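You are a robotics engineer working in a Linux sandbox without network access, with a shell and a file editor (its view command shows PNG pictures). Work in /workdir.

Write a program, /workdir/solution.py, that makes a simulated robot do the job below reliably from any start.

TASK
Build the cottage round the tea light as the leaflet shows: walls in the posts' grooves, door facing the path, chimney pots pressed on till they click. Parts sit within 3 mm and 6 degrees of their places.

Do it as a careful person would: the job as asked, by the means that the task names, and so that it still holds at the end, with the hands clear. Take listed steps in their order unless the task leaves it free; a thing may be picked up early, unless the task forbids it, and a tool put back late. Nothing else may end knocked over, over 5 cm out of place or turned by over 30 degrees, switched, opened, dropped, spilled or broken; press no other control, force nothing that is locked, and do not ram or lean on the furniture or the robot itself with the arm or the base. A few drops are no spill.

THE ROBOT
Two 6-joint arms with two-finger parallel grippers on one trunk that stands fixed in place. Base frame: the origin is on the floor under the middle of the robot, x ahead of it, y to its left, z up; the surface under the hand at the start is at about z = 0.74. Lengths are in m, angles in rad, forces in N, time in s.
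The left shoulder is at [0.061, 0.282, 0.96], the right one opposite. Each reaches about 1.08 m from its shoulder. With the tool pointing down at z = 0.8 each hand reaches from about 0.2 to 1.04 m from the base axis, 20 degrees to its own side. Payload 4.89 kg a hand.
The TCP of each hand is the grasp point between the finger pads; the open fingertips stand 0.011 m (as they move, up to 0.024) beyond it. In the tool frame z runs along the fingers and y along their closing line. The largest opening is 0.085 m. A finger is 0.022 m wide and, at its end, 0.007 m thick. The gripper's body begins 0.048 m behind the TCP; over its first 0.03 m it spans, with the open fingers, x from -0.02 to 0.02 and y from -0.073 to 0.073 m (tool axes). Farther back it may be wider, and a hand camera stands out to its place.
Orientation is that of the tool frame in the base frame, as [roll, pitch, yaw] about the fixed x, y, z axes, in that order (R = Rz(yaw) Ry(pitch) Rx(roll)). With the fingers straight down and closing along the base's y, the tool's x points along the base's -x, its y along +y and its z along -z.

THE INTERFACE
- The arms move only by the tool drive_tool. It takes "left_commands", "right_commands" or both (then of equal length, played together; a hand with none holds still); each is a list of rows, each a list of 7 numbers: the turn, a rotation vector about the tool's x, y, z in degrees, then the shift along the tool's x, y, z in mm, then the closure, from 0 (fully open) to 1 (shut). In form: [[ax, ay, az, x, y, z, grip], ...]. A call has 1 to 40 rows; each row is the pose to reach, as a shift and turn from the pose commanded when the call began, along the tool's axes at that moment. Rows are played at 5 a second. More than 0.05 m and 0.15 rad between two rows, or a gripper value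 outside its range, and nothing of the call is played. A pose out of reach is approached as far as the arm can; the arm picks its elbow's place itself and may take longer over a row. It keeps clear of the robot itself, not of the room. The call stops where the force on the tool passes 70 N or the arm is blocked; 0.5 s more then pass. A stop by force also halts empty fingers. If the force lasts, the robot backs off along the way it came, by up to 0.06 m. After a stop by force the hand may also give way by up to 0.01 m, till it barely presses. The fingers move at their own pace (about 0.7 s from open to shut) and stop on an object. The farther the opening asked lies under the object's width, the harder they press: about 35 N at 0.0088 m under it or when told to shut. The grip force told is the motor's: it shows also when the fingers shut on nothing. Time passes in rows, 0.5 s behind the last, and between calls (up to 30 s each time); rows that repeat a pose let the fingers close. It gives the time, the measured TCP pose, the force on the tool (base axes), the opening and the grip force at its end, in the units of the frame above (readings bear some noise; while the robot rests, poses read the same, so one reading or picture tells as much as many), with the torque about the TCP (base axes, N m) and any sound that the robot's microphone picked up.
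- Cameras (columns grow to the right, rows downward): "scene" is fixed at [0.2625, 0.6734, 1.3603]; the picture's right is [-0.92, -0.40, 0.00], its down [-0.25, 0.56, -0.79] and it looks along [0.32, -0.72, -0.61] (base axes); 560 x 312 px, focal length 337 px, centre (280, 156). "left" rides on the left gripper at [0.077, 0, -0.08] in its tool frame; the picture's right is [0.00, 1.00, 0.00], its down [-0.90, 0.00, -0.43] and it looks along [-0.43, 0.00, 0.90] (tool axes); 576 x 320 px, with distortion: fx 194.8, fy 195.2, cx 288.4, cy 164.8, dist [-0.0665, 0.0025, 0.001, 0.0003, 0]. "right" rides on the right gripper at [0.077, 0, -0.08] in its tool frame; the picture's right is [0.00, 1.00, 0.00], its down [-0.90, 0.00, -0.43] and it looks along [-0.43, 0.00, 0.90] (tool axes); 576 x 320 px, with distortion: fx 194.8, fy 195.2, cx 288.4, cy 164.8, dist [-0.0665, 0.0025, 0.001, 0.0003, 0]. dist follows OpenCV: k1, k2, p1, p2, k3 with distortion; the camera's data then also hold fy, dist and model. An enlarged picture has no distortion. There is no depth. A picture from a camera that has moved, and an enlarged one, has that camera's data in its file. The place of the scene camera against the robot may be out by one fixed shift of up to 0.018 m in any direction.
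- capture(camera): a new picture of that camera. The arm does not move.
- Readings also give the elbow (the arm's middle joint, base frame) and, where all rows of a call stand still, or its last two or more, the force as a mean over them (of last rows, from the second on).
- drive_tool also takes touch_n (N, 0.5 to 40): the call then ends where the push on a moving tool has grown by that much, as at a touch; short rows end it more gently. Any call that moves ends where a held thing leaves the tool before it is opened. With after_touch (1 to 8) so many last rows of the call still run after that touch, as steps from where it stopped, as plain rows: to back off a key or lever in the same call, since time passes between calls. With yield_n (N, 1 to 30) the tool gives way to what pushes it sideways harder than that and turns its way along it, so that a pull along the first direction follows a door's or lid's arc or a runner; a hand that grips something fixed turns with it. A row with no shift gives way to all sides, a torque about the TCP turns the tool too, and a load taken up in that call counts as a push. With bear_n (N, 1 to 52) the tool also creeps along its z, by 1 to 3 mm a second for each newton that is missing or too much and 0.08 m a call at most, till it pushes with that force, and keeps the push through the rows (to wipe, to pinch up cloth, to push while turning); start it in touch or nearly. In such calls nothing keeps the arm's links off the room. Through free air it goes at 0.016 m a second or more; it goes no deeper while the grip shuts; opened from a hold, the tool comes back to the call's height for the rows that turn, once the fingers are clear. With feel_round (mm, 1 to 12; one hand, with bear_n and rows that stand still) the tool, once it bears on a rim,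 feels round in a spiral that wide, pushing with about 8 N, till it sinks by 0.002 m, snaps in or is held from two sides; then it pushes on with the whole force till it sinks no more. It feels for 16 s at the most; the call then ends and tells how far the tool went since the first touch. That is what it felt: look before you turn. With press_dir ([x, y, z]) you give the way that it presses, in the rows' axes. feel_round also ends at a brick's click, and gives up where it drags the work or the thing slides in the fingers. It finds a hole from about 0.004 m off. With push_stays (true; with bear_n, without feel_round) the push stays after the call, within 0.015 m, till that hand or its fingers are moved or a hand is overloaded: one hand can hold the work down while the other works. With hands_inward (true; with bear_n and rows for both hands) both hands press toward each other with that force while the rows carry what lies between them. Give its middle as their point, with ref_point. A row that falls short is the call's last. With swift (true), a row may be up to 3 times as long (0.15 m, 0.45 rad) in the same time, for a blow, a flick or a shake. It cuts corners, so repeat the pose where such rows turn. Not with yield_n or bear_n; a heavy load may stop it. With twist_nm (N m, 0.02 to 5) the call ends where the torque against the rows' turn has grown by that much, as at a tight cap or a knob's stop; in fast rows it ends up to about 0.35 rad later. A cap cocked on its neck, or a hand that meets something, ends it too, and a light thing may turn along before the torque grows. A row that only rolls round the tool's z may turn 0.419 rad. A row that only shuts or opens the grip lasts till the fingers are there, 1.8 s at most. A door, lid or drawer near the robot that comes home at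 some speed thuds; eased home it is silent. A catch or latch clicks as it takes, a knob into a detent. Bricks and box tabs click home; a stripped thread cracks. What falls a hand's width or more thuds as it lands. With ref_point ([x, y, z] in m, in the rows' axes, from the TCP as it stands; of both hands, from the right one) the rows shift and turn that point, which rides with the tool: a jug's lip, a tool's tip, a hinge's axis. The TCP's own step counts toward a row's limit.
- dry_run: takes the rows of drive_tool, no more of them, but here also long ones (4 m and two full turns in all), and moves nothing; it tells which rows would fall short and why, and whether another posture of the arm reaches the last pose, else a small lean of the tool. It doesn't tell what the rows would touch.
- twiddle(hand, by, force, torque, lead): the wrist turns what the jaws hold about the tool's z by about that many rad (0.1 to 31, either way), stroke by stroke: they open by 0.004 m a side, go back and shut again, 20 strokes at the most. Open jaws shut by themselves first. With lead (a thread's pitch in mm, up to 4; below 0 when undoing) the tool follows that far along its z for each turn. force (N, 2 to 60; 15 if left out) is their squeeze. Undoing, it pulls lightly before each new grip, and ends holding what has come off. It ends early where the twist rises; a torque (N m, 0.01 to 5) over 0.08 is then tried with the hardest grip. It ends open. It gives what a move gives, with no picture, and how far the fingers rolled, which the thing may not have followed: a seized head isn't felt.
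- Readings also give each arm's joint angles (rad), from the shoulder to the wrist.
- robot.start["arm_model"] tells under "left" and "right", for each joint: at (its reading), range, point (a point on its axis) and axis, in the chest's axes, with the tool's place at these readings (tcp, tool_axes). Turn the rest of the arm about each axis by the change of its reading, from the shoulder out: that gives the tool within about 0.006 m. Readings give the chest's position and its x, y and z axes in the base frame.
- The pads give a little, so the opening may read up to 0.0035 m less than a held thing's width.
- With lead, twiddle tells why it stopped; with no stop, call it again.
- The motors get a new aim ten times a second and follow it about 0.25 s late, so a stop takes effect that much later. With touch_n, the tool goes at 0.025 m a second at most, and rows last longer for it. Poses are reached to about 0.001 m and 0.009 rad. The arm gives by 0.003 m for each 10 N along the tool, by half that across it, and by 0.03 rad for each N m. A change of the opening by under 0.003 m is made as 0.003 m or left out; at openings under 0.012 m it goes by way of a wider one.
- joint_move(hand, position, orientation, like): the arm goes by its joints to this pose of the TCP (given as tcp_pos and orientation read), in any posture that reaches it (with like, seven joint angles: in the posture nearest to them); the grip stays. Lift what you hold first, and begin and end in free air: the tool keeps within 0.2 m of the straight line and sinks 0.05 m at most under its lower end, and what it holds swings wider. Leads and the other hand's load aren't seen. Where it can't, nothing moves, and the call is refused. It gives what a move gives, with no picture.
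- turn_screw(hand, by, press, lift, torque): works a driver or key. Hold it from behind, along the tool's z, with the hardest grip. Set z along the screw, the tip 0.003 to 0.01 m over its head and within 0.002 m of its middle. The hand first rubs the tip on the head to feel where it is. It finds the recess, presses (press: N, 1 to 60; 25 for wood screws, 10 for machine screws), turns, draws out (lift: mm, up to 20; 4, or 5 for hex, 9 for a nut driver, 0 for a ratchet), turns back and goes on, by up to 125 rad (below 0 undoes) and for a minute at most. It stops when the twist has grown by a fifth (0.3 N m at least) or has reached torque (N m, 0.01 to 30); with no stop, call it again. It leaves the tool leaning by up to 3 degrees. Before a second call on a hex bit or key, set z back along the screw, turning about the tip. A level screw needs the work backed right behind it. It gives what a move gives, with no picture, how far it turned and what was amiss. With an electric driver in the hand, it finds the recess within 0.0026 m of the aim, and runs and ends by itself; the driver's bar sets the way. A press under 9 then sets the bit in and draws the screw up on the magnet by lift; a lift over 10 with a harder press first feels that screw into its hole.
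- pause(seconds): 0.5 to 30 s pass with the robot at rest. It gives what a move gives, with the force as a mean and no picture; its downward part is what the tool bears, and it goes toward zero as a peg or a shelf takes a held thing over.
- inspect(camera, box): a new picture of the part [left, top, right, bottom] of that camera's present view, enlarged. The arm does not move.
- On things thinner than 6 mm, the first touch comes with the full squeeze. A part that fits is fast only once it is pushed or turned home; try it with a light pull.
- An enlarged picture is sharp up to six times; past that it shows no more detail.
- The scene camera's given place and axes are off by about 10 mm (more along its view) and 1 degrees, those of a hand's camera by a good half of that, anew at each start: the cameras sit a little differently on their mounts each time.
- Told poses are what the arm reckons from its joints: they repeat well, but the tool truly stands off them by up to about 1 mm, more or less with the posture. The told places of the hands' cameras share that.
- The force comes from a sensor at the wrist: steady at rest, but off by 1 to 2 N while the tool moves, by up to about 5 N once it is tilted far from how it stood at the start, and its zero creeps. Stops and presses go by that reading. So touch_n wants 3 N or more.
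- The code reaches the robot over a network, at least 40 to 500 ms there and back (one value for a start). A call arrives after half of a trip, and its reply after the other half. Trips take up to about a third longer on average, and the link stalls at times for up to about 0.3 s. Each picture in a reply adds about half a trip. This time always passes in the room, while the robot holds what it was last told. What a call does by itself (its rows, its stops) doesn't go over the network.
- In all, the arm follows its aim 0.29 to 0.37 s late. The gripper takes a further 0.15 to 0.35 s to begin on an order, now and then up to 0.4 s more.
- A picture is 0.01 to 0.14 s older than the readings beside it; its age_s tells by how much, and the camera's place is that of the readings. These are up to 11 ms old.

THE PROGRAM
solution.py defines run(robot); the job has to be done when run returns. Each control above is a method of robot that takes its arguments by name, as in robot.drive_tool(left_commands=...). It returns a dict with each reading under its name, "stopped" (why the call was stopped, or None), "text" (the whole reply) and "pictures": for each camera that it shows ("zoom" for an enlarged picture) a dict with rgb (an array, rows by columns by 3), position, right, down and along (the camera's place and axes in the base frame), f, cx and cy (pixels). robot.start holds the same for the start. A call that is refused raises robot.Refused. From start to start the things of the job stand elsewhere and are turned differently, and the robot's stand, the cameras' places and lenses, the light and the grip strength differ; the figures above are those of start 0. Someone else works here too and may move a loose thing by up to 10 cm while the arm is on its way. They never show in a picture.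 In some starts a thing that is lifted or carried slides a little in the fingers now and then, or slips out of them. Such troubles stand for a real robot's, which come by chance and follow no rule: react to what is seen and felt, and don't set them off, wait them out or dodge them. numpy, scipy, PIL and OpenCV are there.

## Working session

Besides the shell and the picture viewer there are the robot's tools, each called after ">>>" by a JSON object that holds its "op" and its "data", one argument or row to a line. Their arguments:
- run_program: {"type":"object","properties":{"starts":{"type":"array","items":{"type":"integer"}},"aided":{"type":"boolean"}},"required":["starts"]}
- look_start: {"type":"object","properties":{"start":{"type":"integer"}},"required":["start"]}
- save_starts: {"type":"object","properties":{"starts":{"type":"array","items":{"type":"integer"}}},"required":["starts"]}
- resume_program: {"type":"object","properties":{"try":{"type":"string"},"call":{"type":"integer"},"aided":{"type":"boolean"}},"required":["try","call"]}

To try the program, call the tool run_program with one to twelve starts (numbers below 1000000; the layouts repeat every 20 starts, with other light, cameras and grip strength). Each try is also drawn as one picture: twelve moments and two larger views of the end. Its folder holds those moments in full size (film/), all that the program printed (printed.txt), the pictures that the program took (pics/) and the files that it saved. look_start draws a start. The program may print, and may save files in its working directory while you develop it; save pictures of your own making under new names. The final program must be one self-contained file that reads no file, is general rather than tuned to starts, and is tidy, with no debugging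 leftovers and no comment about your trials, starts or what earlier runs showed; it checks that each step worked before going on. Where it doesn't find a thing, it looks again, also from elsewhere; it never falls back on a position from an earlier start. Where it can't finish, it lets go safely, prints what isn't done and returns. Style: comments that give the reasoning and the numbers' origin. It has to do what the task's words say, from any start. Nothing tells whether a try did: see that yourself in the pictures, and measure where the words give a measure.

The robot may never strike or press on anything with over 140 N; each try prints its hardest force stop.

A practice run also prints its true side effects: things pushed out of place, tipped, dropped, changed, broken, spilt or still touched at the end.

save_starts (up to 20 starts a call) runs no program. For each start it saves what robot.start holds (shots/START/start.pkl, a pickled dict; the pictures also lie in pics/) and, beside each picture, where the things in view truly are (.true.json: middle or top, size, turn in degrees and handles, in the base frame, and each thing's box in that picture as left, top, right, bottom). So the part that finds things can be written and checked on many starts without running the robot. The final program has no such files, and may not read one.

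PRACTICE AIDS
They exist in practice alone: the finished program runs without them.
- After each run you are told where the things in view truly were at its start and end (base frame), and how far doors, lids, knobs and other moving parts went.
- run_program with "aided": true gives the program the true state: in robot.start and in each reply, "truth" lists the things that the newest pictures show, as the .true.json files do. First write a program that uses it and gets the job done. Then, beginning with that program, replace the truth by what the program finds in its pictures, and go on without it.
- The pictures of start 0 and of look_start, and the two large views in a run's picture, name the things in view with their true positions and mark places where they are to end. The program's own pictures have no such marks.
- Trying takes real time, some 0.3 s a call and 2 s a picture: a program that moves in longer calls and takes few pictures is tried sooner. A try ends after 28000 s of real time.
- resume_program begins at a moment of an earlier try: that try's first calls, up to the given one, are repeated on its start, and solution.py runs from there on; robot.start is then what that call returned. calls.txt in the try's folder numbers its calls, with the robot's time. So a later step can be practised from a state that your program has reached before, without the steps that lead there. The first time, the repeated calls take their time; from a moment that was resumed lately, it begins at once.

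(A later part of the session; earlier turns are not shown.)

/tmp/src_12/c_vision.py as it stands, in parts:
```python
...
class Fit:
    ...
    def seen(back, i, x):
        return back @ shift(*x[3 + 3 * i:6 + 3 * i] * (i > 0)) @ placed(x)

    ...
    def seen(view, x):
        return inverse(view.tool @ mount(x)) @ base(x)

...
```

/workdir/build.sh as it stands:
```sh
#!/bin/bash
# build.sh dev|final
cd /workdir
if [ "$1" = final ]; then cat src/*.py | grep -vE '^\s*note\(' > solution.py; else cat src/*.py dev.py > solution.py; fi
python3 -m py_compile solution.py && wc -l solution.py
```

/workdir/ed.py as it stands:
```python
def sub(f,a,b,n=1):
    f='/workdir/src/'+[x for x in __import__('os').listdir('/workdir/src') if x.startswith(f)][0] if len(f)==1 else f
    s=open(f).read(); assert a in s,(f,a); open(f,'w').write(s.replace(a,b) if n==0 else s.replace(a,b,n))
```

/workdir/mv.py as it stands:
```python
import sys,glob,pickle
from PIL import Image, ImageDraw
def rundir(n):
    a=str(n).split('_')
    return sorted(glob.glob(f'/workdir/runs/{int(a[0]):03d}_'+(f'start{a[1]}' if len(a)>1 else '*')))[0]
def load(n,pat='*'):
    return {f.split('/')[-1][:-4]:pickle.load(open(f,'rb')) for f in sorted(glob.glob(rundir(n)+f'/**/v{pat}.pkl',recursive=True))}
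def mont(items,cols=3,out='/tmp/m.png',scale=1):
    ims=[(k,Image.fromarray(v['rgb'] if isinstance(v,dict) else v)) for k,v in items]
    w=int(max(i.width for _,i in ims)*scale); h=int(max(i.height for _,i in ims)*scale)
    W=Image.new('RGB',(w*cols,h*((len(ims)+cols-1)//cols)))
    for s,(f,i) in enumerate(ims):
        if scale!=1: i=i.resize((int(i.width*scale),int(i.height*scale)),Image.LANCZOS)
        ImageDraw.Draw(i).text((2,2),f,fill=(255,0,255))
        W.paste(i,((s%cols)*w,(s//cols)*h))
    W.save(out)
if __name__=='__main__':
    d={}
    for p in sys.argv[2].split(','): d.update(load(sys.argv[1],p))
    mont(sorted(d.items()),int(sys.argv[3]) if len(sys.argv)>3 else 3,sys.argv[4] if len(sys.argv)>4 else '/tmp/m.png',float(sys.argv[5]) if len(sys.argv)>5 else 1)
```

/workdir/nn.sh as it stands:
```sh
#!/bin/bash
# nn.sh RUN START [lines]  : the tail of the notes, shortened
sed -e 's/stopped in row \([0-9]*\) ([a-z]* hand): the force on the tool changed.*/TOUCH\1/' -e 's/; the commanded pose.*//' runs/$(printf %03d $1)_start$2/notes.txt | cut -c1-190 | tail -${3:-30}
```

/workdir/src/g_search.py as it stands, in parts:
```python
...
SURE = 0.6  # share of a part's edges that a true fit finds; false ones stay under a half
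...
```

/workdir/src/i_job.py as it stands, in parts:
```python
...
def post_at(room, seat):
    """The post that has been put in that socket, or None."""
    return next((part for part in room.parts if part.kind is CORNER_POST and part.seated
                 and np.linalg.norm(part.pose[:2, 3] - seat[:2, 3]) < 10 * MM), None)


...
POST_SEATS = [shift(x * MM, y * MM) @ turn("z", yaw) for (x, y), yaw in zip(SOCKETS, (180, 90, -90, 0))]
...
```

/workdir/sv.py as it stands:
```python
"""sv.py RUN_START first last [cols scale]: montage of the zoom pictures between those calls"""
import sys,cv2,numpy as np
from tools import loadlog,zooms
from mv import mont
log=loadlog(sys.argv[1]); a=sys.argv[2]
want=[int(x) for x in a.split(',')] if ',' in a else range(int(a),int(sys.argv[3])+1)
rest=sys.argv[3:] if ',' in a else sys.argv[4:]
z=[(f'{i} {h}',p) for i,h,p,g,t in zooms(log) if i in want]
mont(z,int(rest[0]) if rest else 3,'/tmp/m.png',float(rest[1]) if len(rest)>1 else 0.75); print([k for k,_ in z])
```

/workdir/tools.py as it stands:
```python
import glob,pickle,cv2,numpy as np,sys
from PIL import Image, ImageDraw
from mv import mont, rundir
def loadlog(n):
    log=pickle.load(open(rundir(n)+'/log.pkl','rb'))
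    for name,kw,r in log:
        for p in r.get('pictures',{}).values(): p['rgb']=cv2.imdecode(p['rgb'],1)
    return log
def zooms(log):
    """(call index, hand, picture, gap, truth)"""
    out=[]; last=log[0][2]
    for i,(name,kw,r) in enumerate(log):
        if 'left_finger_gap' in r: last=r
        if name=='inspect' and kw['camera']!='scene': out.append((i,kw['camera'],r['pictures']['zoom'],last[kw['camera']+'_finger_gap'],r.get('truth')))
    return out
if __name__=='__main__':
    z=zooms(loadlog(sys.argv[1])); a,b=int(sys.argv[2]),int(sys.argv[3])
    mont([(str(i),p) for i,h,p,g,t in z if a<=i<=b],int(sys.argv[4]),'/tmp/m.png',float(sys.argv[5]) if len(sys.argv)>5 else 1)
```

View /tmp/m.png

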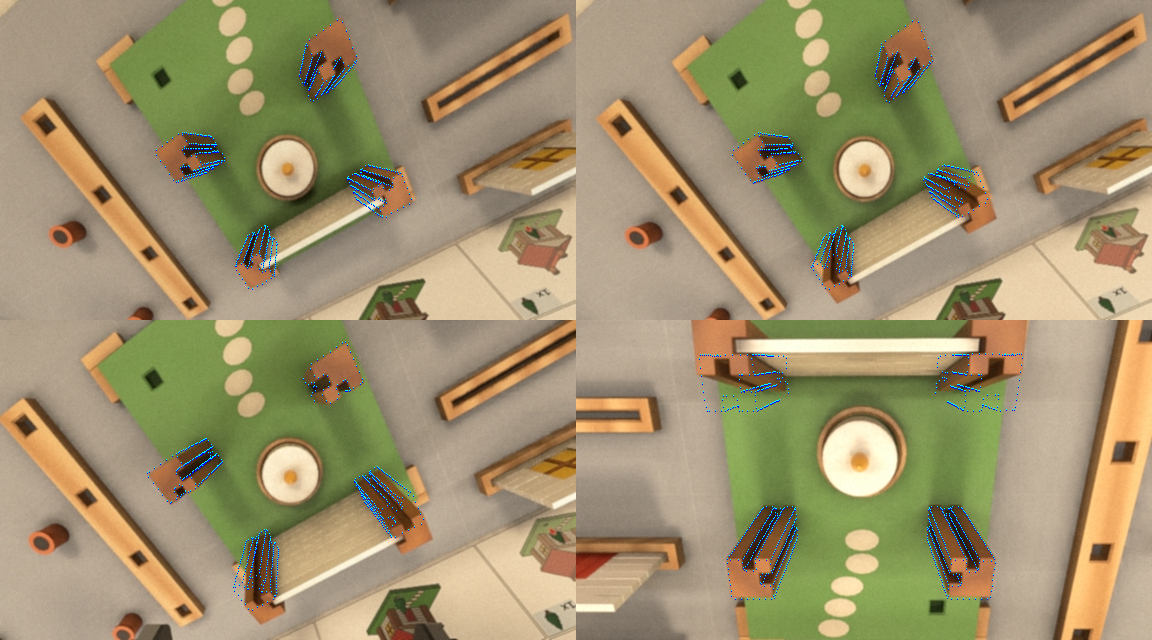

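```bash
cd /workdir; python3 - <<'E'
from ed import sub
sub('i','''    posts, shown, views = [post_at(room, seat) for seat in POST_SEATS], np.zeros(4), []
''','''    posts, shown, views = [post_at(room, seat) for seat in POST_SEATS], [], []
''')
sub('i','''    for lean in (5, 15, 15):
''','''    # A post that leans still shows up to half of its edges; the more views, the surer their mean.
    for lean, bar in ((5, 0.62), (15, 0.58), (15, 0.54)):
''')
sub('i','''        shown = np.maximum(shown, [seen.support for seen in fits])
        if all(fits[i].support > SURE for i in pair) and shown.min() > 0.5:
            break
    if shown.min() < 0.5:
        for post in itertools.compress(posts, shown < 0.5):
''','''        shown.append([seen.support for seen in fits])
        amiss = np.mean(shown, 0) < bar
        if all(fits[i].support > SURE for i in pair) and not amiss.any():
            break
    if amiss.any():
        for post in itertools.compress(posts, amiss):
''')
E
cp drops_high.cfg drops.cfg; ./build.sh dev
```

```text
2442 solution.py
```

>>> {"op": "run_program", "data": {
  "starts": [42,43,47,48,49,50,51]
}}

```text
start 42: the program ran to its end; ended at 460 s after 127 calls; force stops 0; side effects: none; picture: runs/020_start42/film.png
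truly, at the start (base frame, m): battery tea light middle [0.485, -0.434, 0.764], turned 20.0 degrees; grooved corner post middle [0.53, -0.18, 0.796], turned -90.0 degrees; grooved corner post middle [0.588, -0.18, 0.796], turned 0.0 degrees; grooved corner post middle [0.646, -0.18, 0.796], turned -180.0 degrees; grooved corner post middle [0.704, -0.18, 0.796], turned -90.0 degrees; plain wall middle [0.665, 0.118, 0.788], turned -90.0 degrees; window wall middle [0.51, 0.118, 0.788], turned -90.0 degrees; window wall middle [0.73, 0.118, 0.788], turned -90.0 degrees; door wall middle [0.585, 0.118, 0.788], turned -90.0 degrees; cottage roof middle [0.579, 0.27, 0.787], turned -81.0 degrees; fir tree middle [0.624, -0.402, 0.786], turned 89.0 degrees; chimney pot middle [0.693, -0.233, 0.762], turned -152.0 degrees; chimney pot middle [0.597, -0.228, 0.762], turned 81.0 degrees; blue plug middle [0.556, -0.579, 0.747], turned -1.0 degrees; cottage base middle [0.62, -0.04, 0.761], turned -90.0 degrees; cottage project board middle [0.62, -0.04, 0.751], turned -90.0 degrees
truly, at the end (base frame, m): battery tea light middle [0.539, -0.149, 0.769], turned 61.0 degrees; grooved corner post middle [0.53, -0.18, 0.796], turned -90.0 degrees; grooved corner post middle [0.588, -0.18, 0.796], turned 0.0 degrees; grooved corner post middle [0.646, -0.18, 0.796], turned -180.0 degrees; grooved corner post middle [0.704, -0.18, 0.796], turned -90.0 degrees; plain wall middle [0.665, 0.118, 0.788], turned -90.0 degrees; window wall middle [0.51, 0.118, 0.788], turned -90.0 degrees; window wall middle [0.73, 0.118, 0.788], turned -90.0 degrees; door wall middle [0.585, 0.118, 0.788], turned -90.0 degrees; cottage roof middle [0.579, 0.27, 0.787], turned -80.0 degrees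; fir tree middle [0.624, -0.402, 0.786], turned 89.0 degrees; chimney pot middle [0.693, -0.233, 0.762], turned -152.0 degrees; chimney pot middle [0.562, -0.281, 0.762], turned 46.0 degrees; cottage base middle [0.62, -0.04, 0.761], turned -90.0 degrees; cottage project board middle [0.62, -0.04, 0.751], turned -90.0 degrees; cottage leaflet middle [0.871, -0.04, 0.873], turned -90.0 degrees
  File "solution.py", line 1386, in rest
    self.go(arm, vantage(arm))
    ~~~~~~~^^^^^^^^^^^^^^^^^^^
  File "solution.py", line 1377, in go
    stopped = arm.drive(path)
  File "solution.py", line 833, in drive
    reply = self.robot.drive_tool(**{self.side + "_commands": np.array(rows).tolist()}, **options)
  File "solution.py", line 2423, in drive
    if arm is None or _PEND[0] is None: return call(**kw)
                                               ~~~~^^^^^^
  File "solution.py", line 2373, in call
    if s.n > 1100 or _time.process_time() > 900: raise RuntimeError('dev budget')
                                                 ^^^^^^^^^^^^^^^^^^^^^^^^^^^^^^^^
RuntimeError: dev budget

calls 127 t 460 cpu 1004

start 43: the program ran to its end; ended at 940 s after 354 calls; force stops 0; side effects: none; picture: runs/020_start43/film.png
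truly, at the start (base frame, m): battery tea light middle [0.521, -0.199, 0.769], turned 17.0 degrees; grooved corner post middle [0.53, -0.13, 0.796], turned -90.0 degrees; grooved corner post middle [0.588, -0.13, 0.796], turned 0.0 degrees; grooved corner post middle [0.646, -0.13, 0.796], turned -180.0 degrees; grooved corner post middle [0.704, -0.13, 0.796], turned -90.0 degrees; plain wall middle [0.665, 0.168, 0.788], turned -90.0 degrees; window wall middle [0.51, 0.168, 0.788], turned -90.0 degrees; window wall middle [0.73, 0.168, 0.788], turned -90.0 degrees; door wall middle [0.585, 0.168, 0.788], turned -90.0 degrees; cottage roof middle [0.484, 0.302, 0.787], turned 21.0 degrees; fir tree middle [0.496, -0.358, 0.786], turned -60.0 degrees; chimney pot middle [0.663, -0.232, 0.762], turned -171.0 degrees; chimney pot middle [0.437, -0.253, 0.751], turned -174.0 degrees; cottage base middle [0.62, 0.01, 0.761], turned -90.0 degrees; cottage project board middle [0.62, 0.01, 0.751], turned -90.0 degrees; cottage leaflet middle [0.871, 0.01, 0.873], turned -90.0 degrees
truly, at the end (base frame, m): battery tea light middle [0.647, 0.011, 0.784], turned 53.0 degrees; grooved corner post middle [0.609, -0.035, 0.799], turned 0.0 degrees; grooved corner post middle [0.609, 0.057, 0.799], turned -90.0 degrees; grooved corner post middle [0.685, -0.035, 0.799], turned 89.0 degrees; grooved corner post middle [0.696, 0.108, 0.77], turned 170.0 degrees; plain wall middle [0.667, 0.09, 0.779], turned -90.0 degrees; window wall middle [0.51, 0.168, 0.788], turned -90.0 degrees; window wall middle [0.73, 0.168, 0.788], turned -90.0 degrees; door wall middle [0.585, 0.168, 0.788], turned -90.0 degrees; cottage roof middle [0.484, 0.302, 0.787], turned 21.0 degrees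; fir tree middle [0.496, -0.358, 0.786], turned -60.0 degrees; chimney pot middle [0.663, -0.232, 0.762], turned -171.0 degrees; chimney pot middle [0.437, -0.253, 0.751], turned -174.0 degrees; cottage base middle [0.621, 0.011, 0.761], turned -90.0 degrees; cottage project board middle [0.62, 0.01, 0.751], turned -90.0 degrees; cottage leaflet middle [0.871, 0.01, 0.873], turned -90.0 degrees
~~~~~^^^^^^^^
  File "solution.py", line 1369, in travel
    self.go(arm, goal)
    ~~~~~~~^^^^^^^^^^^
  File "solution.py", line 1377, in go
    stopped = arm.drive(path)
  File "solution.py", line 833, in drive
    reply = self.robot.drive_tool(**{self.side + "_commands": np.array(rows).tolist()}, **options)
  File "solution.py", line 2423, in drive
    if arm is None or _PEND[0] is None: return call(**kw)
                                               ~~~~^^^^^^
  File "solution.py", line 2373, in call
    if s.n > 1100 or _time.process_time() > 900: raise RuntimeError('dev budget')
                                                 ^^^^^^^^^^^^^^^^^^^^^^^^^^^^^^^^
RuntimeError: dev budget

calls 354 t 939 cpu 902

start 47: the program ran to its end; ended at 1135 s after 474 calls; force stops 0; side effects: none; picture: runs/020_start47/film.png
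truly, at the start (base frame, m): battery tea light middle [0.739, -0.236, 0.769], turned -76.0 degrees; grooved corner post middle [0.73, -0.18, 0.796], turned -90.0 degrees; grooved corner post middle [0.788, -0.18, 0.796], turned 0.0 degrees; grooved corner post middle [0.846, -0.18, 0.796], turned -180.0 degrees; grooved corner post middle [0.904, -0.18, 0.796], turned -90.0 degrees; plain wall middle [0.865, 0.118, 0.788], turned -90.0 degrees; window wall middle [0.71, 0.118, 0.788], turned -90.0 degrees; window wall middle [0.93, 0.118, 0.788], turned -90.0 degrees; door wall middle [0.785, 0.118, 0.788], turned -90.0 degrees; cottage roof middle [0.778, 0.289, 0.787], turned 140.0 degrees; fir tree middle [0.742, -0.31, 0.786], turned -50.0 degrees; chimney pot middle [0.65, -0.275, 0.751], turned -8.0 degrees; chimney pot middle [0.67, -0.314, 0.762], turned 140.0 degrees; cottage base middle [0.82, -0.04, 0.761], turned -90.0 degrees; cottage project board middle [0.82, -0.04, 0.751], turned -90.0 degrees; folded blue t-shirt middle [0.78, 0.5, 0.771], turned -89.0 degrees
truly, at the end (base frame, m): battery tea light middle [0.846, -0.04, 0.784], turned -85.0 degrees; grooved corner post middle [0.808, -0.086, 0.799], turned -1.0 degrees; grooved corner post middle [0.808, 0.006, 0.799], turned -91.0 degrees; grooved corner post middle [0.884, -0.086, 0.799], turned 90.0 degrees; grooved corner post middle [0.884, 0.006, 0.799], turned 179.0 degrees; plain wall middle [0.883, -0.041, 0.803], turned -90.0 degrees; window wall middle [0.845, -0.086, 0.803], turned -180.0 degrees; window wall middle [0.845, 0.006, 0.803], turned 0.0 degrees; door wall middle [0.735, 0.085, 0.762], turned -176.0 degrees; cottage roof middle [0.778, 0.289, 0.787], turned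 140.0 degrees; fir tree middle [0.742, -0.31, 0.786], turned -50.0 degrees; chimney pot middle [0.65, -0.275, 0.751], turned -8.0 degrees; chimney pot middle [0.67, -0.314, 0.762], turned 140.0 degrees; cottage base middle [0.82, -0.04, 0.761], turned -90.0 degrees; cottage project board middle [0.82, -0.04, 0.751], turned -90.0 degrees; folded blue t-shirt middle [0.78, 0.5, 0.771], turned -89.0 degrees
Not finished: the door wall could not be put in its place. Not in place: door wall, roof, chimney pot, chimney pot, fir tree.
calls 474 t 1134 cpu 241

start 48: the program ran to its end; ended at 1138 s after 576 calls; force stops 0; side effects: none; picture: runs/020_start48/film.png
truly, at the start (base frame, m): battery tea light middle [0.616, -0.162, 0.769], turned 135.0 degrees; grooved corner post middle [0.63, -0.08, 0.796], turned -90.0 degrees; grooved corner post middle [0.688, -0.08, 0.796], turned 0.0 degrees; grooved corner post middle [0.746, -0.08, 0.796], turned -180.0 degrees; grooved corner post middle [0.804, -0.08, 0.796], turned -90.0 degrees; plain wall middle [0.765, 0.218, 0.788], turned -90.0 degrees; window wall middle [0.61, 0.218, 0.788], turned -90.0 degrees; window wall middle [0.83, 0.218, 0.788], turned -90.0 degrees; door wall middle [0.685, 0.218, 0.788], turned -90.0 degrees; cottage roof middle [0.762, 0.367, 0.787], turned 28.0 degrees; fir tree middle [0.828, -0.148, 0.786], turned 40.0 degrees; chimney pot middle [0.519, -0.14, 0.751], turned -99.0 degrees; chimney pot middle [0.638, -0.335, 0.751], turned -97.0 degrees; folded blue t-shirt middle [0.68, 0.6, 0.771], turned -89.0 degrees; red plug middle [0.596, -0.469, 0.747], turned -1.0 degrees; folded blue t-shirt middle [0.69, 0.604, 0.75], turned -91.0 degrees
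truly, at the end (base frame, m): battery tea light middle [0.747, 0.06, 0.784], turned 135.0 degrees; grooved corner post middle [0.709, 0.015, 0.799], turned 0.0 degrees; grooved corner post middle [0.708, 0.107, 0.799], turned -90.0 degrees; grooved corner post middle [0.785, 0.015, 0.799], turned 90.0 degrees; grooved corner post middle [0.785, 0.107, 0.799], turned 180.0 degrees; plain wall middle [0.784, 0.06, 0.803], turned -90.0 degrees; window wall middle [0.747, 0.015, 0.803], turned 180.0 degrees; window wall middle [0.746, 0.107, 0.803], turned 1.0 degrees; door wall middle [0.708, 0.06, 0.803], turned -90.0 degrees; cottage roof middle [0.747, 0.06, 0.871], turned 90.0 degrees; fir tree middle [0.652, 0.014, 0.791], turned -123.0 degrees; chimney pot middle [0.791, 0.06, 0.909], turned -98.0 degrees; chimney pot middle [0.703, 0.06, 0.909], turned -142.0 degrees; cottage base middle [0.721, 0.061, 0.761], turned -90.0 degrees; cottage project board middle [0.72, 0.06, 0.751], turned -90.0 degrees; red plug middle [0.596, -0.469, 0.747], turned -1.0 degrees
The cottage is built.
calls 576 t 1137 cpu 162

start 49: the program ran to its end; ended at 1317 s after 648 calls; force stops 0; side effects: none; picture: runs/020_start49/film.png
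truly, at the start (base frame, m): battery tea light middle [0.824, -0.391, 0.769], turned -71.0 degrees; grooved corner post middle [0.63, -0.23, 0.796], turned -90.0 degrees; grooved corner post middle [0.688, -0.23, 0.796], turned 0.0 degrees; grooved corner post middle [0.746, -0.23, 0.796], turned -180.0 degrees; grooved corner post middle [0.804, -0.23, 0.796], turned -90.0 degrees; plain wall middle [0.765, 0.068, 0.788], turned -90.0 degrees; window wall middle [0.61, 0.068, 0.788], turned -90.0 degrees; window wall middle [0.83, 0.068, 0.788], turned -90.0 degrees; door wall middle [0.685, 0.068, 0.788], turned -90.0 degrees; cottage roof middle [0.651, 0.238, 0.787], turned 36.0 degrees; fir tree middle [0.575, -0.184, 0.786], turned 137.0 degrees; chimney pot middle [0.54, -0.245, 0.749], turned -91.0 degrees; chimney pot middle [0.685, -0.424, 0.762], turned -145.0 degrees; red plug middle [0.596, -0.619, 0.747], turned -1.0 degrees; cottage base middle [0.72, -0.09, 0.761], turned -90.0 degrees; blue plug middle [0.656, -0.629, 0.747], turned -1.0 degrees
truly, at the end (base frame, m): battery tea light middle [0.746, -0.09, 0.784], turned -66.0 degrees; grooved corner post middle [0.708, -0.136, 0.799], turned 0.0 degrees; grooved corner post middle [0.708, -0.044, 0.799], turned -92.0 degrees; grooved corner post middle [0.784, -0.136, 0.799], turned 90.0 degrees; grooved corner post middle [0.784, -0.043, 0.799], turned -180.0 degrees; plain wall middle [0.784, -0.09, 0.803], turned 90.0 degrees; window wall middle [0.747, -0.136, 0.803], turned 0.0 degrees; window wall middle [0.747, -0.044, 0.803], turned -180.0 degrees; door wall middle [0.708, -0.09, 0.803], turned -90.0 degrees; cottage roof middle [0.747, -0.089, 0.871], turned 90.0 degrees; fir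 tree middle [0.652, -0.136, 0.791], turned 77.0 degrees; chimney pot middle [0.791, -0.089, 0.909], turned 104.0 degrees; chimney pot middle [0.703, -0.089, 0.909], turned 149.0 degrees; cottage base middle [0.72, -0.09, 0.761], turned -90.0 degrees; cottage project board middle [0.72, -0.09, 0.751], turned -90.0 degrees; folded blue t-shirt middle [0.68, 0.45, 0.771], turned -89.0 degrees
The cottage is built.
calls 648 t 1317 cpu 253

start 50: the program ran to its end; ended at 1755 s after 978 calls; force stops 0; side effects: none; picture: runs/020_start50/film.png
truly, at the start (base frame, m): battery tea light middle [0.819, -0.266, 0.769], turned 118.0 degrees; grooved corner post middle [0.63, -0.13, 0.796], turned -90.0 degrees; grooved corner post middle [0.688, -0.13, 0.796], turned 0.0 degrees; grooved corner post middle [0.746, -0.13, 0.796], turned -180.0 degrees; grooved corner post middle [0.804, -0.13, 0.796], turned -90.0 degrees; plain wall middle [0.765, 0.168, 0.788], turned -90.0 degrees; window wall middle [0.61, 0.168, 0.788], turned -90.0 degrees; window wall middle [0.83, 0.168, 0.788], turned -90.0 degrees; door wall middle [0.685, 0.168, 0.788], turned -90.0 degrees; cottage roof middle [0.713, 0.29, 0.787], turned 93.0 degrees; fir tree middle [0.579, -0.227, 0.786], turned -42.0 degrees; chimney pot middle [0.697, -0.255, 0.762], turned 178.0 degrees; chimney pot middle [0.841, 0.031, 0.762], turned -82.0 degrees; cottage base middle [0.72, 0.01, 0.761], turned -90.0 degrees; cottage project board middle [0.72, 0.01, 0.751], turned -90.0 degrees; red plug middle [0.596, -0.519, 0.747], turned -1.0 degrees
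truly, at the end (base frame, m): battery tea light middle [0.745, 0.011, 0.784], turned 104.0 degrees; grooved corner post middle [0.707, -0.035, 0.799], turned 0.0 degrees; grooved corner post middle [0.707, 0.057, 0.799], turned -90.0 degrees; grooved corner post middle [0.8, -0.23, 0.794], turned 90.0 degrees; grooved corner post middle [0.783, 0.057, 0.799], turned -180.0 degrees; plain wall middle [0.73, 0.127, 0.767], turned 101.0 degrees; window wall middle [0.806, -0.005, 0.768], turned -178.0 degrees; window wall middle [0.83, 0.168, 0.788], turned -90.0 degrees; door wall middle [0.682, 0.168, 0.788], turned -90.0 degrees; cottage roof middle [0.713, 0.29, 0.787], turned 93.0 degrees; fir tree middle [0.579, -0.227, 0.786], turned -42.0 degrees; chimney pot middle [0.697, -0.255, 0.762], turned 178.0 degrees; chimney pot middle [0.614, 0.29, 0.762], turned -82.0 degrees; cottage base middle [0.719, 0.011, 0.761], turned -90.0 degrees; cottage project board middle [0.72, 0.01, 0.751], turned -90.0 degrees; red plug middle [0.596, -0.519, 0.747], turned -1.0 degrees
Not finished: the post could not be put in its place. Not in place: plain wall, window wall, door wall, post, roof, chimney pot, chimney pot, fir tree.
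calls 978 t 1755 cpu 309

start 51: the program ran to its end; ended at 1638 s after 866 calls; force stops 0; side effects: none; picture: runs/020_start51/film.png
truly, at the start (base frame, m): battery tea light middle [0.844, -0.355, 0.769], turned -98.0 degrees; grooved corner post middle [0.68, -0.23, 0.796], turned -90.0 degrees; grooved corner post middle [0.738, -0.23, 0.796], turned 0.0 degrees; grooved corner post middle [0.796, -0.23, 0.796], turned -180.0 degrees; grooved corner post middle [0.854, -0.23, 0.796], turned -90.0 degrees; plain wall middle [0.815, 0.068, 0.788], turned -90.0 degrees; window wall middle [0.66, 0.068, 0.788], turned -90.0 degrees; window wall middle [0.88, 0.068, 0.788], turned -90.0 degrees; door wall middle [0.735, 0.068, 0.788], turned -90.0 degrees; cottage roof middle [0.759, 0.243, 0.787], turned -144.0 degrees; fir tree middle [0.54, -0.179, 0.751], turned 171.0 degrees; chimney pot middle [0.757, -0.336, 0.762], turned 45.0 degrees; chimney pot middle [0.593, -0.434, 0.749], turned -106.0 degrees; red plug middle [0.646, -0.619, 0.747], turned -1.0 degrees; blue plug middle [0.706, -0.629, 0.747], turned -1.0 degrees; black plug middle [0.676, -0.694, 0.747], turned -1.0 degrees
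truly, at the end (base frame, m): battery tea light middle [0.796, -0.09, 0.784], turned -71.0 degrees; grooved corner post middle [0.757, -0.137, 0.799], turned 0.0 degrees; grooved corner post middle [0.758, -0.044, 0.799], turned -90.0 degrees; grooved corner post middle [0.834, -0.137, 0.799], turned 90.0 degrees; grooved corner post middle [0.834, -0.045, 0.799], turned -180.0 degrees; plain wall middle [0.834, -0.091, 0.803], turned 90.0 degrees; window wall middle [0.795, -0.136, 0.803], turned 180.0 degrees; window wall middle [0.796, -0.044, 0.803], turned -1.0 degrees; door wall middle [0.758, -0.091, 0.803], turned -90.0 degrees; cottage roof middle [0.796, -0.091, 0.871], turned 90.0 degrees; fir tree middle [0.701, -0.136, 0.791], turned 166.0 degrees; chimney pot middle [0.752, -0.091, 0.909], turned -121.0 degrees; chimney pot middle [0.84, -0.091, 0.909], turned 178.0 degrees; cottage base middle [0.77, -0.09, 0.761], turned -90.0 degrees; cottage project board middle [0.77, -0.09, 0.751], turned -90.0 degrees; red plug middle [0.646, -0.619, 0.747], turned -1.0 degrees
The cottage is built.
calls 866 t 1638 cpu 218
```

```bash
cd /workdir; cat rec.sh; for s in 42 43; do echo == $s; ./rec.sh 20 $s 170 | tail -40; done
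```

```text
#!/bin/bash
# rec.sh RUN START : the recovery story
./nn.sh $1 $2 2000 | grep -E "DROP|PRINT|study|stage|shove|grasp|touched|HEARD t|Error|line " | cut -c1-${3:-135}
== 42
[35 69s] study tea light <[-135.6, -385.6, -17.8] yaw 0.8 tilt 27.5> 0.82 95 inf
[39 79s] study chimney pot <[-23.3, -188.0, -14.5] yaw -159.9 tilt 0.3> 0.85 96 inf
[43 90s] study fir tree <[3.4, -362.2, -4.8] yaw 31.4 tilt 0.5> 0.92 35 inf
[49 104s] study chimney pot <[72.6, -192.9, -14.3] yaw -0.0 tilt 0.3> 0.85 94 inf
[56 122s] study roof <[-40.2, 310.1, -9.5] yaw 9.5 tilt 0.1> 0.86 104 inf
[56 122s] grasp tea light right 1.51 59.0m 0.0m [10.49, 10.61, -88.91] [-3.67, -13.68, -29.85]
[64 146s] INJECTED DROP tea light 11
[65 152s] HEARD thud
[65 152s] PRINT the tea light slipped out of the fingers; trying again
[73 169s] study tea light <[-96.7, -101.1, 4.8] yaw -27.3 tilt 92.6> 0.77 62 inf
[73 169s] stage chimney pot right 0.38 40.0m <[-60.0, -240.0, -15.0] yaw 45.0 tilt 0.0>
[92 236s] study chimney pot <[-58.7, -240.5, -14.6] yaw 45.0 tilt 0.3> 0.84 89 inf
[92 236s] PRINT the tea light lies where the hands can't take it; trying again
[99 280s] study tea light <[-96.8, -101.0, 4.8] yaw -27.3 tilt 92.6> 0.78 66 inf
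[99 280s] PRINT the tea light lies where the hands can't take it; trying again
[106 325s] study tea light <[-96.8, -101.2, 4.8] yaw -27.3 tilt 92.6> 0.77 65 inf
[106 325s] PRINT the tea light lies where the hands can't take it; trying again
[113 370s] study tea light <[-96.7, -100.9, 4.7] yaw -27.4 tilt 92.6> 0.77 65 inf
[113 370s] PRINT the tea light lies where the hands can't take it; trying again
[120 415s] study tea light <[-96.8, -101.0, 4.8] yaw -27.3 tilt 92.6> 0.78 66 inf
[120 415s] PRINT the tea light lies where the hands can't take it; trying again
[127 460s] study tea light <[-96.8, -101.0, 4.5] yaw -27.3 tilt 92.6> 0.77 65 inf
[127 460s] PRINT the tea light lies where the hands can't take it; trying again
  File "solution.py", line 2190, in put
  File "solution.py", line 2154, in make_room
  File "solution.py", line 2392, in run
  File "solution.py", line 2338, in run
  File "solution.py", line 2325, in build
  File "solution.py", line 2202, in put
  File "solution.py", line 2030, in recover
  File "solution.py", line 1386, in rest
  File "solution.py", line 1377, in go
  File "solution.py", line 833, in drive
  File "solution.py", line 2423, in drive
  File "solution.py", line 2373, in call
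    if s.n > 1100 or _time.process_time() > 900: raise RuntimeError('dev budget')
RuntimeError: dev budget
== 43
[172 351s] grasp post right 0.60 40.0m 0.0m [0.0, 0.0, -0.08] [0.0, 0.0, 90.0]
[179 364s] INJECTED DROP post 10
[180 368s] PRINT the post slipped out of the fingers; trying again
[188 384s] study post <[-33.5, -144.3, 5.2] yaw 91.9 tilt 91.0> 0.66 58 24.14
[191 398s] study post <[-26.6, -72.8, 4.0] yaw 78.2 tilt 88.8> 0.64 71 17.80
[193 410s] study post <[-27.2, -78.4, 5.2] yaw -5.8 tilt 89.0> 0.78 263 43.80
[193 410s] grasp post right 11.08 40.0m 0.0m [51.53, 46.88, -85.29] [-20.78, -20.78, -88.25]
[219 470s] grasp plain wall left 0.47 26.0m 0.0m [0.1, -0.1, -89.98] [-0.0, -0.0, -90.17]
[226 484s] INJECTED DROP plain wall 5
[227 488s] PRINT the plain wall slipped out of the fingers; trying again
[235 503s] study plain wall <[60.5, 63.9, 71.6] yaw -91.2 tilt 163.6> 0.88 99 85.52
[247 528s] study post <[65.8, 45.7, 0.7] yaw 179.5 tilt 4.4> 0.87 76 42.16
[247 528s] shove post left <[67.4, 17.5, 96.3] yaw 179.5 tilt 155.0> [0.0, 0.08, 0.0]
[266 604s] study post <[65.8, 46.4, 1.8] yaw -179.6 tilt 6.4> 0.75 114 inf
[266 604s] shove post left <[44.2, 48.2, 97.7] yaw -179.6 tilt 155.0> [0.08, 0.0, 0.0]
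[283 673s] study post <[67.7, 49.6, 2.3] yaw 179.6 tilt 5.2> 0.74 53 37.54
[283 673s] shove post left <[69.8, 24.0, 97.9] yaw 179.6 tilt 155.0> [0.0, 0.08, 0.0]
[341 880s] study post <[84.2, 139.5, -5.8] yaw 168.5 tilt 88.8> 0.53 -7 1.53
[343 892s] study post <[85.8, 137.7, -3.0] yaw -179.2 tilt 88.3> 0.53 -12 0.46
[345 904s] study post <[70.9, 64.0, -0.6] yaw -11.6 tilt 91.8> 0.48 -47 8.90
  File "solution.py", line 2392, in run
  File "solution.py", line 2338, in run
  File "solution.py", line 2327, in build
  File "solution.py", line 2213, in put_all
  File "solution.py", line 2183, in put
  File "solution.py", line 2327, in <lambda>
  File "solution.py", line 2252, in wall_seat
  File "solution.py", line 2213, in put_all
  File "solution.py", line 2178, in put
  File "solution.py", line 1608, in search
    if study(room, closer, part, point, guesses):
  File "solution.py", line 1526, in study
  File "solution.py", line 1409, in observe
  File "solution.py", line 1369, in travel
  File "solution.py", line 1377, in go
  File "solution.py", line 833, in drive
  File "solution.py", line 2423, in drive
  File "solution.py", line 2373, in call
    if s.n > 1100 or _time.process_time() > 900: raise RuntimeError('dev budget')
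RuntimeError: dev budget
```

```bash
cd /workdir; for s in 47 50; do echo == $s; ./rec.sh 20 $s 150 | tail -64; done
```

```text
== 47
[36 72s] study tea light <[-80.9, -196.0, -14.7] yaw -0.0 tilt 0.4> 0.91 108 inf
[40 83s] study chimney pot <[-169.8, -235.3, -25.2] yaw -1.2 tilt 0.3> 0.84 88 inf
[44 93s] study chimney pot <[-150.2, -273.9, -14.1] yaw -0.6 tilt 0.4> 0.85 94 inf
[48 103s] study fir tree <[-78.0, -269.8, -4.5] yaw -158.7 tilt 0.4> 0.92 35 inf
[57 124s] study roof <[-42.0, 328.9, -9.2] yaw 49.9 tilt 0.1> 0.86 99 inf
[57 124s] grasp tea light right 0.18 59.0m 0.0m [-0.0, 0.0, 60.0] [0.0, 0.0, 45.0]
[66 150s] INJECTED DROP tea light 6
[67 154s] HEARD thud
[67 154s] PRINT the tea light slipped out of the fingers; trying again
[75 170s] study tea light <[-45.8, -55.8, 0.4] yaw -0.0 tilt 0.4> 0.92 117 inf
[75 170s] grasp tea light right 20.8m 59.0m 0.0m [0.0, -0.0, 0.7]m [0.0, 0.0, 0.0]
[92 202s] grasp post right 1.36 40.0m 0.0m [11.03, -10.97, 89.85] [-0.0, -14.0, -0.0]
[98 216s] INJECTED DROP post 4
[99 219s] PRINT the post slipped out of the fingers; trying again
[107 235s] study post <[84.3, -140.1, -3.1] yaw -87.8 tilt 0.1> 0.90 147 33.73
[107 235s] grasp post right 2.46 40.0m 0.0m [10.73, 11.14, -87.37] [-21.94, 0.0, 178.66]
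[141 301s] grasp post right 1.35 40.0m 0.0m [10.98, -11.0, 89.4] [-0.0, -14.0, -0.0]
[148 316s] INJECTED DROP post 8
[149 320s] PRINT the post slipped out of the fingers; trying again
[157 336s] study post <[35.1, -99.4, -5.0] yaw 133.3 tilt 0.1> 0.82 142 50.34
[157 336s] grasp post right 1.26 40.0m 0.0m [5.71, 13.21, -46.51] [10.99, 10.99, -89.51]
[176 376s] grasp post right 0.70 40.0m 0.0m [0.0, 0.0, 90.27] [0.0, 0.0, 0.0]
[199 416s] grasp post right 0.64 40.0m 0.0m [0.0, 0.0, -0.12] [0.0, 0.0, 90.0]
[225 460s] grasp plain wall left 4.68 26.0m 0.0m [-20.67, -20.9, -88.32] [-20.75, -20.8, -88.13]
[232 474s] INJECTED DROP plain wall 2
[233 477s] PRINT the plain wall slipped out of the fingers; trying again
[241 493s] study plain wall <[31.8, 131.2, -14.3] yaw 89.9 tilt 1.9> 0.90 101 inf
[243 498s] grasp plain wall right 4.48 26.0m 0.0m [19.38, -22.28, 88.52] [20.79, -20.78, 88.28]
[270 550s] grasp window wall left 2.62 26.0m 0.0m [-10.85, -11.13, -89.54] [-0.02, -14.0, -0.13]
[276 562s] INJECTED DROP window wall 4
[277 565s] PRINT the window wall slipped out of the fingers; trying again
[285 582s] study window wall <[-111.6, 157.3, -14.3] yaw -90.0 tilt 1.2> 0.78 71 inf
[287 586s] grasp window wall left 3.48 26.0m 0.0m [11.01, 10.98, -89.64] [-21.92, 0.02, 178.54]
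[311 629s] grasp window wall left 3.10 26.0m 0.0m [-10.59, -11.4, -89.5] [-0.04, -14.0, -0.29]
[335 673s] grasp door wall left 1.15 26.0m 0.0m [-10.83, -11.15, -89.47] [-10.99, -10.99, -89.51]
[342 689s] INJECTED DROP door wall 3
[343 692s] PRINT the door wall slipped out of the fingers; trying again
[352 713s] study door wall <[-95.2, 132.8, -3.1] yaw -1.1 tilt 88.8> 0.90 95 43.02
[356 731s] shove door wall left <[-93.1, 221.8, 23.5] yaw 88.6 tilt 180.0> [-0.0, -0.04, 0.0]
[372 781s] study door wall <[-93.5, 127.5, -2.7] yaw 0.0 tilt 89.8> 0.83 93 46.25
[376 791s] shove door wall left <[-93.4, 212.5, 22.9] yaw 180.0 tilt 180.0> [-0.0, -0.04, 0.0]
[392 840s] study door wall <[-83.0, 87.9, -4.7] yaw 4.1 tilt 89.0> 0.85 105 47.19
[396 850s] PRINT the door wall lies where the hands can't take it; trying again
[403 877s] study door wall <[-83.1, 88.1, -4.5] yaw 4.1 tilt 89.0> 0.84 104 48.26
[407 888s] PRINT the door wall lies where the hands can't take it; trying again
[414 916s] study door wall <[-83.0, 88.0, -4.4] yaw 4.1 tilt 89.1> 0.83 103 49.21
[418 927s] PRINT the door wall lies where the hands can't take it; trying again
[425 953s] study door wall <[-82.8, 88.0, -4.6] yaw 4.1 tilt 89.0> 0.84 104 48.40
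[429 963s] PRINT the door wall lies where the hands can't take it; trying again
[436 990s] study door wall <[-83.1, 88.1, -4.3] yaw 4.1 tilt 89.1> 0.84 104 48.64
[440 1001s] PRINT the door wall lies where the hands can't take it; trying again
[447 1028s] study door wall <[-83.3, 87.9, -4.4] yaw 4.1 tilt 89.1> 0.84 104 48.37
[451 1038s] PRINT the door wall lies where the hands can't take it; trying again
[458 1068s] study door wall <[-82.9, 88.2, -4.5] yaw 4.1 tilt 89.1> 0.83 103 47.82
[462 1081s] PRINT the door wall lies where the hands can't take it; trying again
[469 1108s] study door wall <[-83.0, 88.0, -4.5] yaw 4.1 tilt 89.1> 0.83 102 48.21
[473 1120s] PRINT the door wall lies where the hands can't take it; trying again
[474 1134s] PRINT Not finished: the door wall could not be put in its place. Not in place: door wall, roof, chimney pot, chimney pot, fir tree.
== 50
[86 220s] HEARD thud
[86 220s] PRINT the tea light slipped out of the fingers; trying again
[94 236s] study tea light <[86.7, -230.9, -14.3] yaw -0.0 tilt 0.1> 0.91 107 inf
[94 236s] grasp tea light right 75.0m 59.0m 0.0m [-0.0, -0.0, -15.01] [0.0, 0.0, -15.0]
[115 276s] grasp post right 0.69 40.0m 0.0m [0.0, 0.0, 90.46] [0.0, 0.0, -0.0]m
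[121 289s] INJECTED DROP post 3
[122 291s] PRINT the post slipped out of the fingers; trying again
[130 306s] study post <[83.1, -139.8, -3.0] yaw -89.7 tilt 0.8> 0.89 129 37.96
[130 306s] grasp post right 1.65 40.0m 0.0m [0.0, 0.0, 0.36] [-0.0, -0.0, -90.0]
[152 343s] grasp post right 0.66 40.0m 0.0m [0.0, 0.0, 89.94] [0.0, 0.0, -0.0]m
[160 360s] INJECTED DROP post 4
[161 362s] PRINT the post slipped out of the fingers; trying again
[169 377s] study post <[55.9, -116.4, -4.5] yaw 40.2 tilt 76.2> 0.84 127 28.09
[169 377s] grasp post right 9.24 40.0m 0.0m [-7.9, -40.77, -51.13] [28.97, 28.97, -86.58]
[201 430s] grasp post right 1.62 40.0m 0.0m [-0.0, -0.0, -90.74] [0.0, 0.0, -0.0]m
[220 459s] grasp post right 0.68 40.0m 0.0m [0.0, 0.0, 90.39] [0.0, 0.0, 0.0]
[226 471s] INJECTED DROP post 4
[227 474s] PRINT the post slipped out of the fingers; trying again
[235 489s] study post <[-32.1, -140.0, -3.0] yaw 1.1 tilt 0.3> 0.89 98 41.59
[235 489s] grasp post right 1.68 40.0m 0.0m [0.0, 0.0, 1.11] [0.0, 0.0, -90.0]
[257 525s] grasp post right 0.61 40.0m 0.0m [0.0, 0.0, -0.07] [0.0, 0.0, 90.0]
[283 566s] grasp plain wall left 0.47 26.0m 0.0m [0.01, -0.01, -89.96] [0.0, 0.0, -89.8]
[290 579s] INJECTED DROP plain wall 7
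[291 583s] HEARD thud
[291 583s] PRINT the plain wall slipped out of the fingers; trying again
[299 598s] study plain wall <[-24.0, 109.7, -12.2] yaw -78.5 tilt 80.8> 0.55 1 4.54
[302 610s] study plain wall <[47.3, 123.2, 0.6] yaw 101.7 tilt 89.7> 0.83 118 inf
[306 640s] grasp window wall left 0.69 26.0m 0.0m [0.02, -0.02, -89.98] [0.0, 0.0, 0.3]
[314 657s] INJECTED DROP window wall 1
[315 660s] PRINT the window wall slipped out of the fingers; trying again
[323 674s] study window wall <[-109.8, 157.6, -15.0] yaw -89.9 tilt 3.3> 0.90 91 53.92
[325 679s] grasp window wall left 2.26 26.0m 0.0m [-2.76, -2.34, 90.03] [0.0, 0.0, 0.25]
[362 747s] study post <[63.9, -46.4, 0.2] yaw -179.9 tilt 0.5> 0.78 72 28.05
[362 747s] grasp post left 1.52 40.0m 0.0m [0.49, 0.12, 0.05] [0.0, 0.0, -0.0]m
[383 788s] grasp post right 2.43 40.0m 0.0m [0.19, -26.5, 0.82] [-0.0, -26.5, -0.0]
[398 818s] PRINT the post can't be made out in the hand; trying again
[410 843s] study post <[97.2, -238.4, -6.3] yaw -82.9 tilt 90.2> 0.87 170 16.56
[410 843s] shove post right <[148.8, -207.0, 13.8] yaw 148.0 tilt 155.0> [-0.02, -0.04, 0.0]
[426 912s] study post <[90.1, -255.1, -6.1] yaw -97.2 tilt 90.5> 0.87 199 21.26
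[426 912s] shove post right <[168.7, -258.8, 13.5] yaw -170.9 tilt 155.0> [-0.04, -0.01, 0.0]
[442 967s] study post <[83.1, -258.9, -5.4] yaw 53.8 tilt 90.8> 0.85 140 16.81
[442 967s] stage post right 1.70 40.0m <[80.0, -272.0, -6.0] yaw 180.0 tilt 90.0>
[462 1020s] study post <[82.9, -269.6, -6.1] yaw 37.4 tilt 90.3> 0.84 162 20.40
[462 1020s] grasp post right 9.77 40.0m 0.0m [-29.31, 28.77, 87.59] [-0.0, -53.0, -0.0]
[543 1125s] PRINT the post does not go into its place; trying again
[555 1149s] study post <[77.6, -241.2, -4.3] yaw -178.0 tilt 0.1> 0.83 96 45.07
[555 1149s] grasp post right 2.62 40.0m 0.0m [-0.0, 0.0, -87.99] [0.0, 0.0, 180.0]
[564 1175s] PRINT the post slipped out of the fingers; trying again
[577 1200s] study post <[74.2, -181.7, -5.1] yaw -96.1 tilt 0.2> 0.87 139 72.17
[577 1200s] grasp post right 4.06 40.0m 0.0m [-0.0, 0.0, -6.1] [0.0, 0.0, 180.0]
[663 1308s] PRINT the post does not go into its place; trying again
[674 1330s] study post <[152.6, -45.1, -6.3] yaw -4.7 tilt 73.3> 0.77 105 2.11
[677 1343s] study post <[88.4, -45.5, 14.6] yaw 90.2 tilt 106.8> 0.87 258 90.07
[677 1343s] stage post right 6.41 40.0m <[80.0, -272.0, -6.0] yaw 180.0 tilt 90.0>
[696 1395s] study post <[81.2, -272.6, -6.3] yaw -179.1 tilt 89.6> 0.80 138 18.45
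[696 1395s] grasp post right 11.17 40.0m 0.0m [-29.26, 28.8, 87.44] [-0.0, -53.0, -0.0]
[780 1494s] PRINT the post does not go into its place; trying again
[792 1518s] study post <[77.9, -239.7, -4.9] yaw 90.2 tilt 0.4> 0.80 87 35.27
[792 1518s] grasp post right 4.28 40.0m 0.0m [-0.0, -0.0, 0.22] [0.0, 0.0, -0.0]m
[880 1624s] PRINT the post does not go into its place; trying again
[892 1647s] study post <[78.5, -239.4, -4.7] yaw 90.2 tilt 0.2> 0.85 75 58.79
[892 1647s] grasp post right 5.13 40.0m 0.0m [0.06, -26.5, 0.25] [-0.0, -26.5, -0.0]
[972 1742s] PRINT the post does not go into its place; trying again
[978 1755s] PRINT Not finished: the post could not be put in its place. Not in place: plain wall, window wall, door wall, post, roof, chimney pot, chi
```

```bash
cd /workdir; ./nn.sh 20 43 2000 | grep -A30 "^\[226" | cut -c1-150; python3 sv.py 20_43 233,235,237,239,241,247 3 0.75
```

```text
[226 484s] INJECTED DROP plain wall 5
[227 488s] PRINT the plain wall slipped out of the fingers; trying again
[231 496s] painted plain wall 0.12
[235 503s] painted plain wall 1.00
[235 503s] study plain wall <[60.5, 63.9, 71.6] yaw -91.2 tilt 163.6> 0.88 99 85.52
[237 508s] post <[64.8, 46.3, 0.0] yaw -177.5 tilt 0.0> 0.45
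[237 508s] post <[64.0, -46.2, 0.0] yaw 89.0 tilt 0.0> 0.79
[237 508s] post <[-11.9, 46.0, 0.0] yaw -89.6 tilt 0.0> 0.86
[237 508s] post <[-12.2, -46.3, 0.0] yaw -0.5 tilt 0.0> 0.76
[239 510s] post <[64.6, 45.9, 0.0] yaw -179.8 tilt 0.0> 0.41
[239 510s] post <[64.0, -46.3, 0.0] yaw 88.5 tilt 0.0> 0.84
[239 510s] post <[-11.9, 46.0, 0.0] yaw -89.6 tilt 0.0> 0.89
[239 510s] post <[-12.2, -46.2, 0.0] yaw -0.7 tilt 0.0> 0.83
[241 516s] post <[65.9, 46.3, 0.0] yaw 179.1 tilt 0.0> 0.39
[241 516s] post <[63.9, -46.3, 0.0] yaw 88.8 tilt 0.0> 0.86
[241 516s] post <[-11.9, 46.0, 0.0] yaw -89.2 tilt 0.0> 0.74
[241 516s] post <[-12.4, -46.3, 0.0] yaw 0.4 tilt 0.0> 0.89
[247 528s] painted post 0.98
[247 528s] study post <[65.8, 45.7, 0.7] yaw 179.5 tilt 4.4> 0.87 76 42.16
[247 528s] shove post left <[67.4, 17.5, 96.3] yaw 179.5 tilt 155.0> [0.0, 0.08, 0.0]
[266 604s] painted post 0.96
[266 604s] study post <[65.8, 46.4, 1.8] yaw -179.6 tilt 6.4> 0.75 114 inf
[266 604s] shove post left <[44.2, 48.2, 97.7] yaw -179.6 tilt 155.0> [0.08, 0.0, 0.0]
[279 666s] painted post 0.62
[283 673s] painted post 0.93
[283 673s] study post <[67.7, 49.6, 2.3] yaw 179.6 tilt 5.2> 0.74 53 37.54
[283 673s] shove post left <[69.8, 24.0, 97.9] yaw 179.6 tilt 155.0> [0.0, 0.08, 0.0]
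[328 842s] painted post 0.58
[341 880s] painted post 0.58
[341 880s] study post <[84.2, 139.5, -5.8] yaw 168.5 tilt 88.8> 0.53 -7 1.53
[343 892s] painted post 0.60
['233 left', '235 left', '237 left', '239 left', '241 left', '247 left']
```

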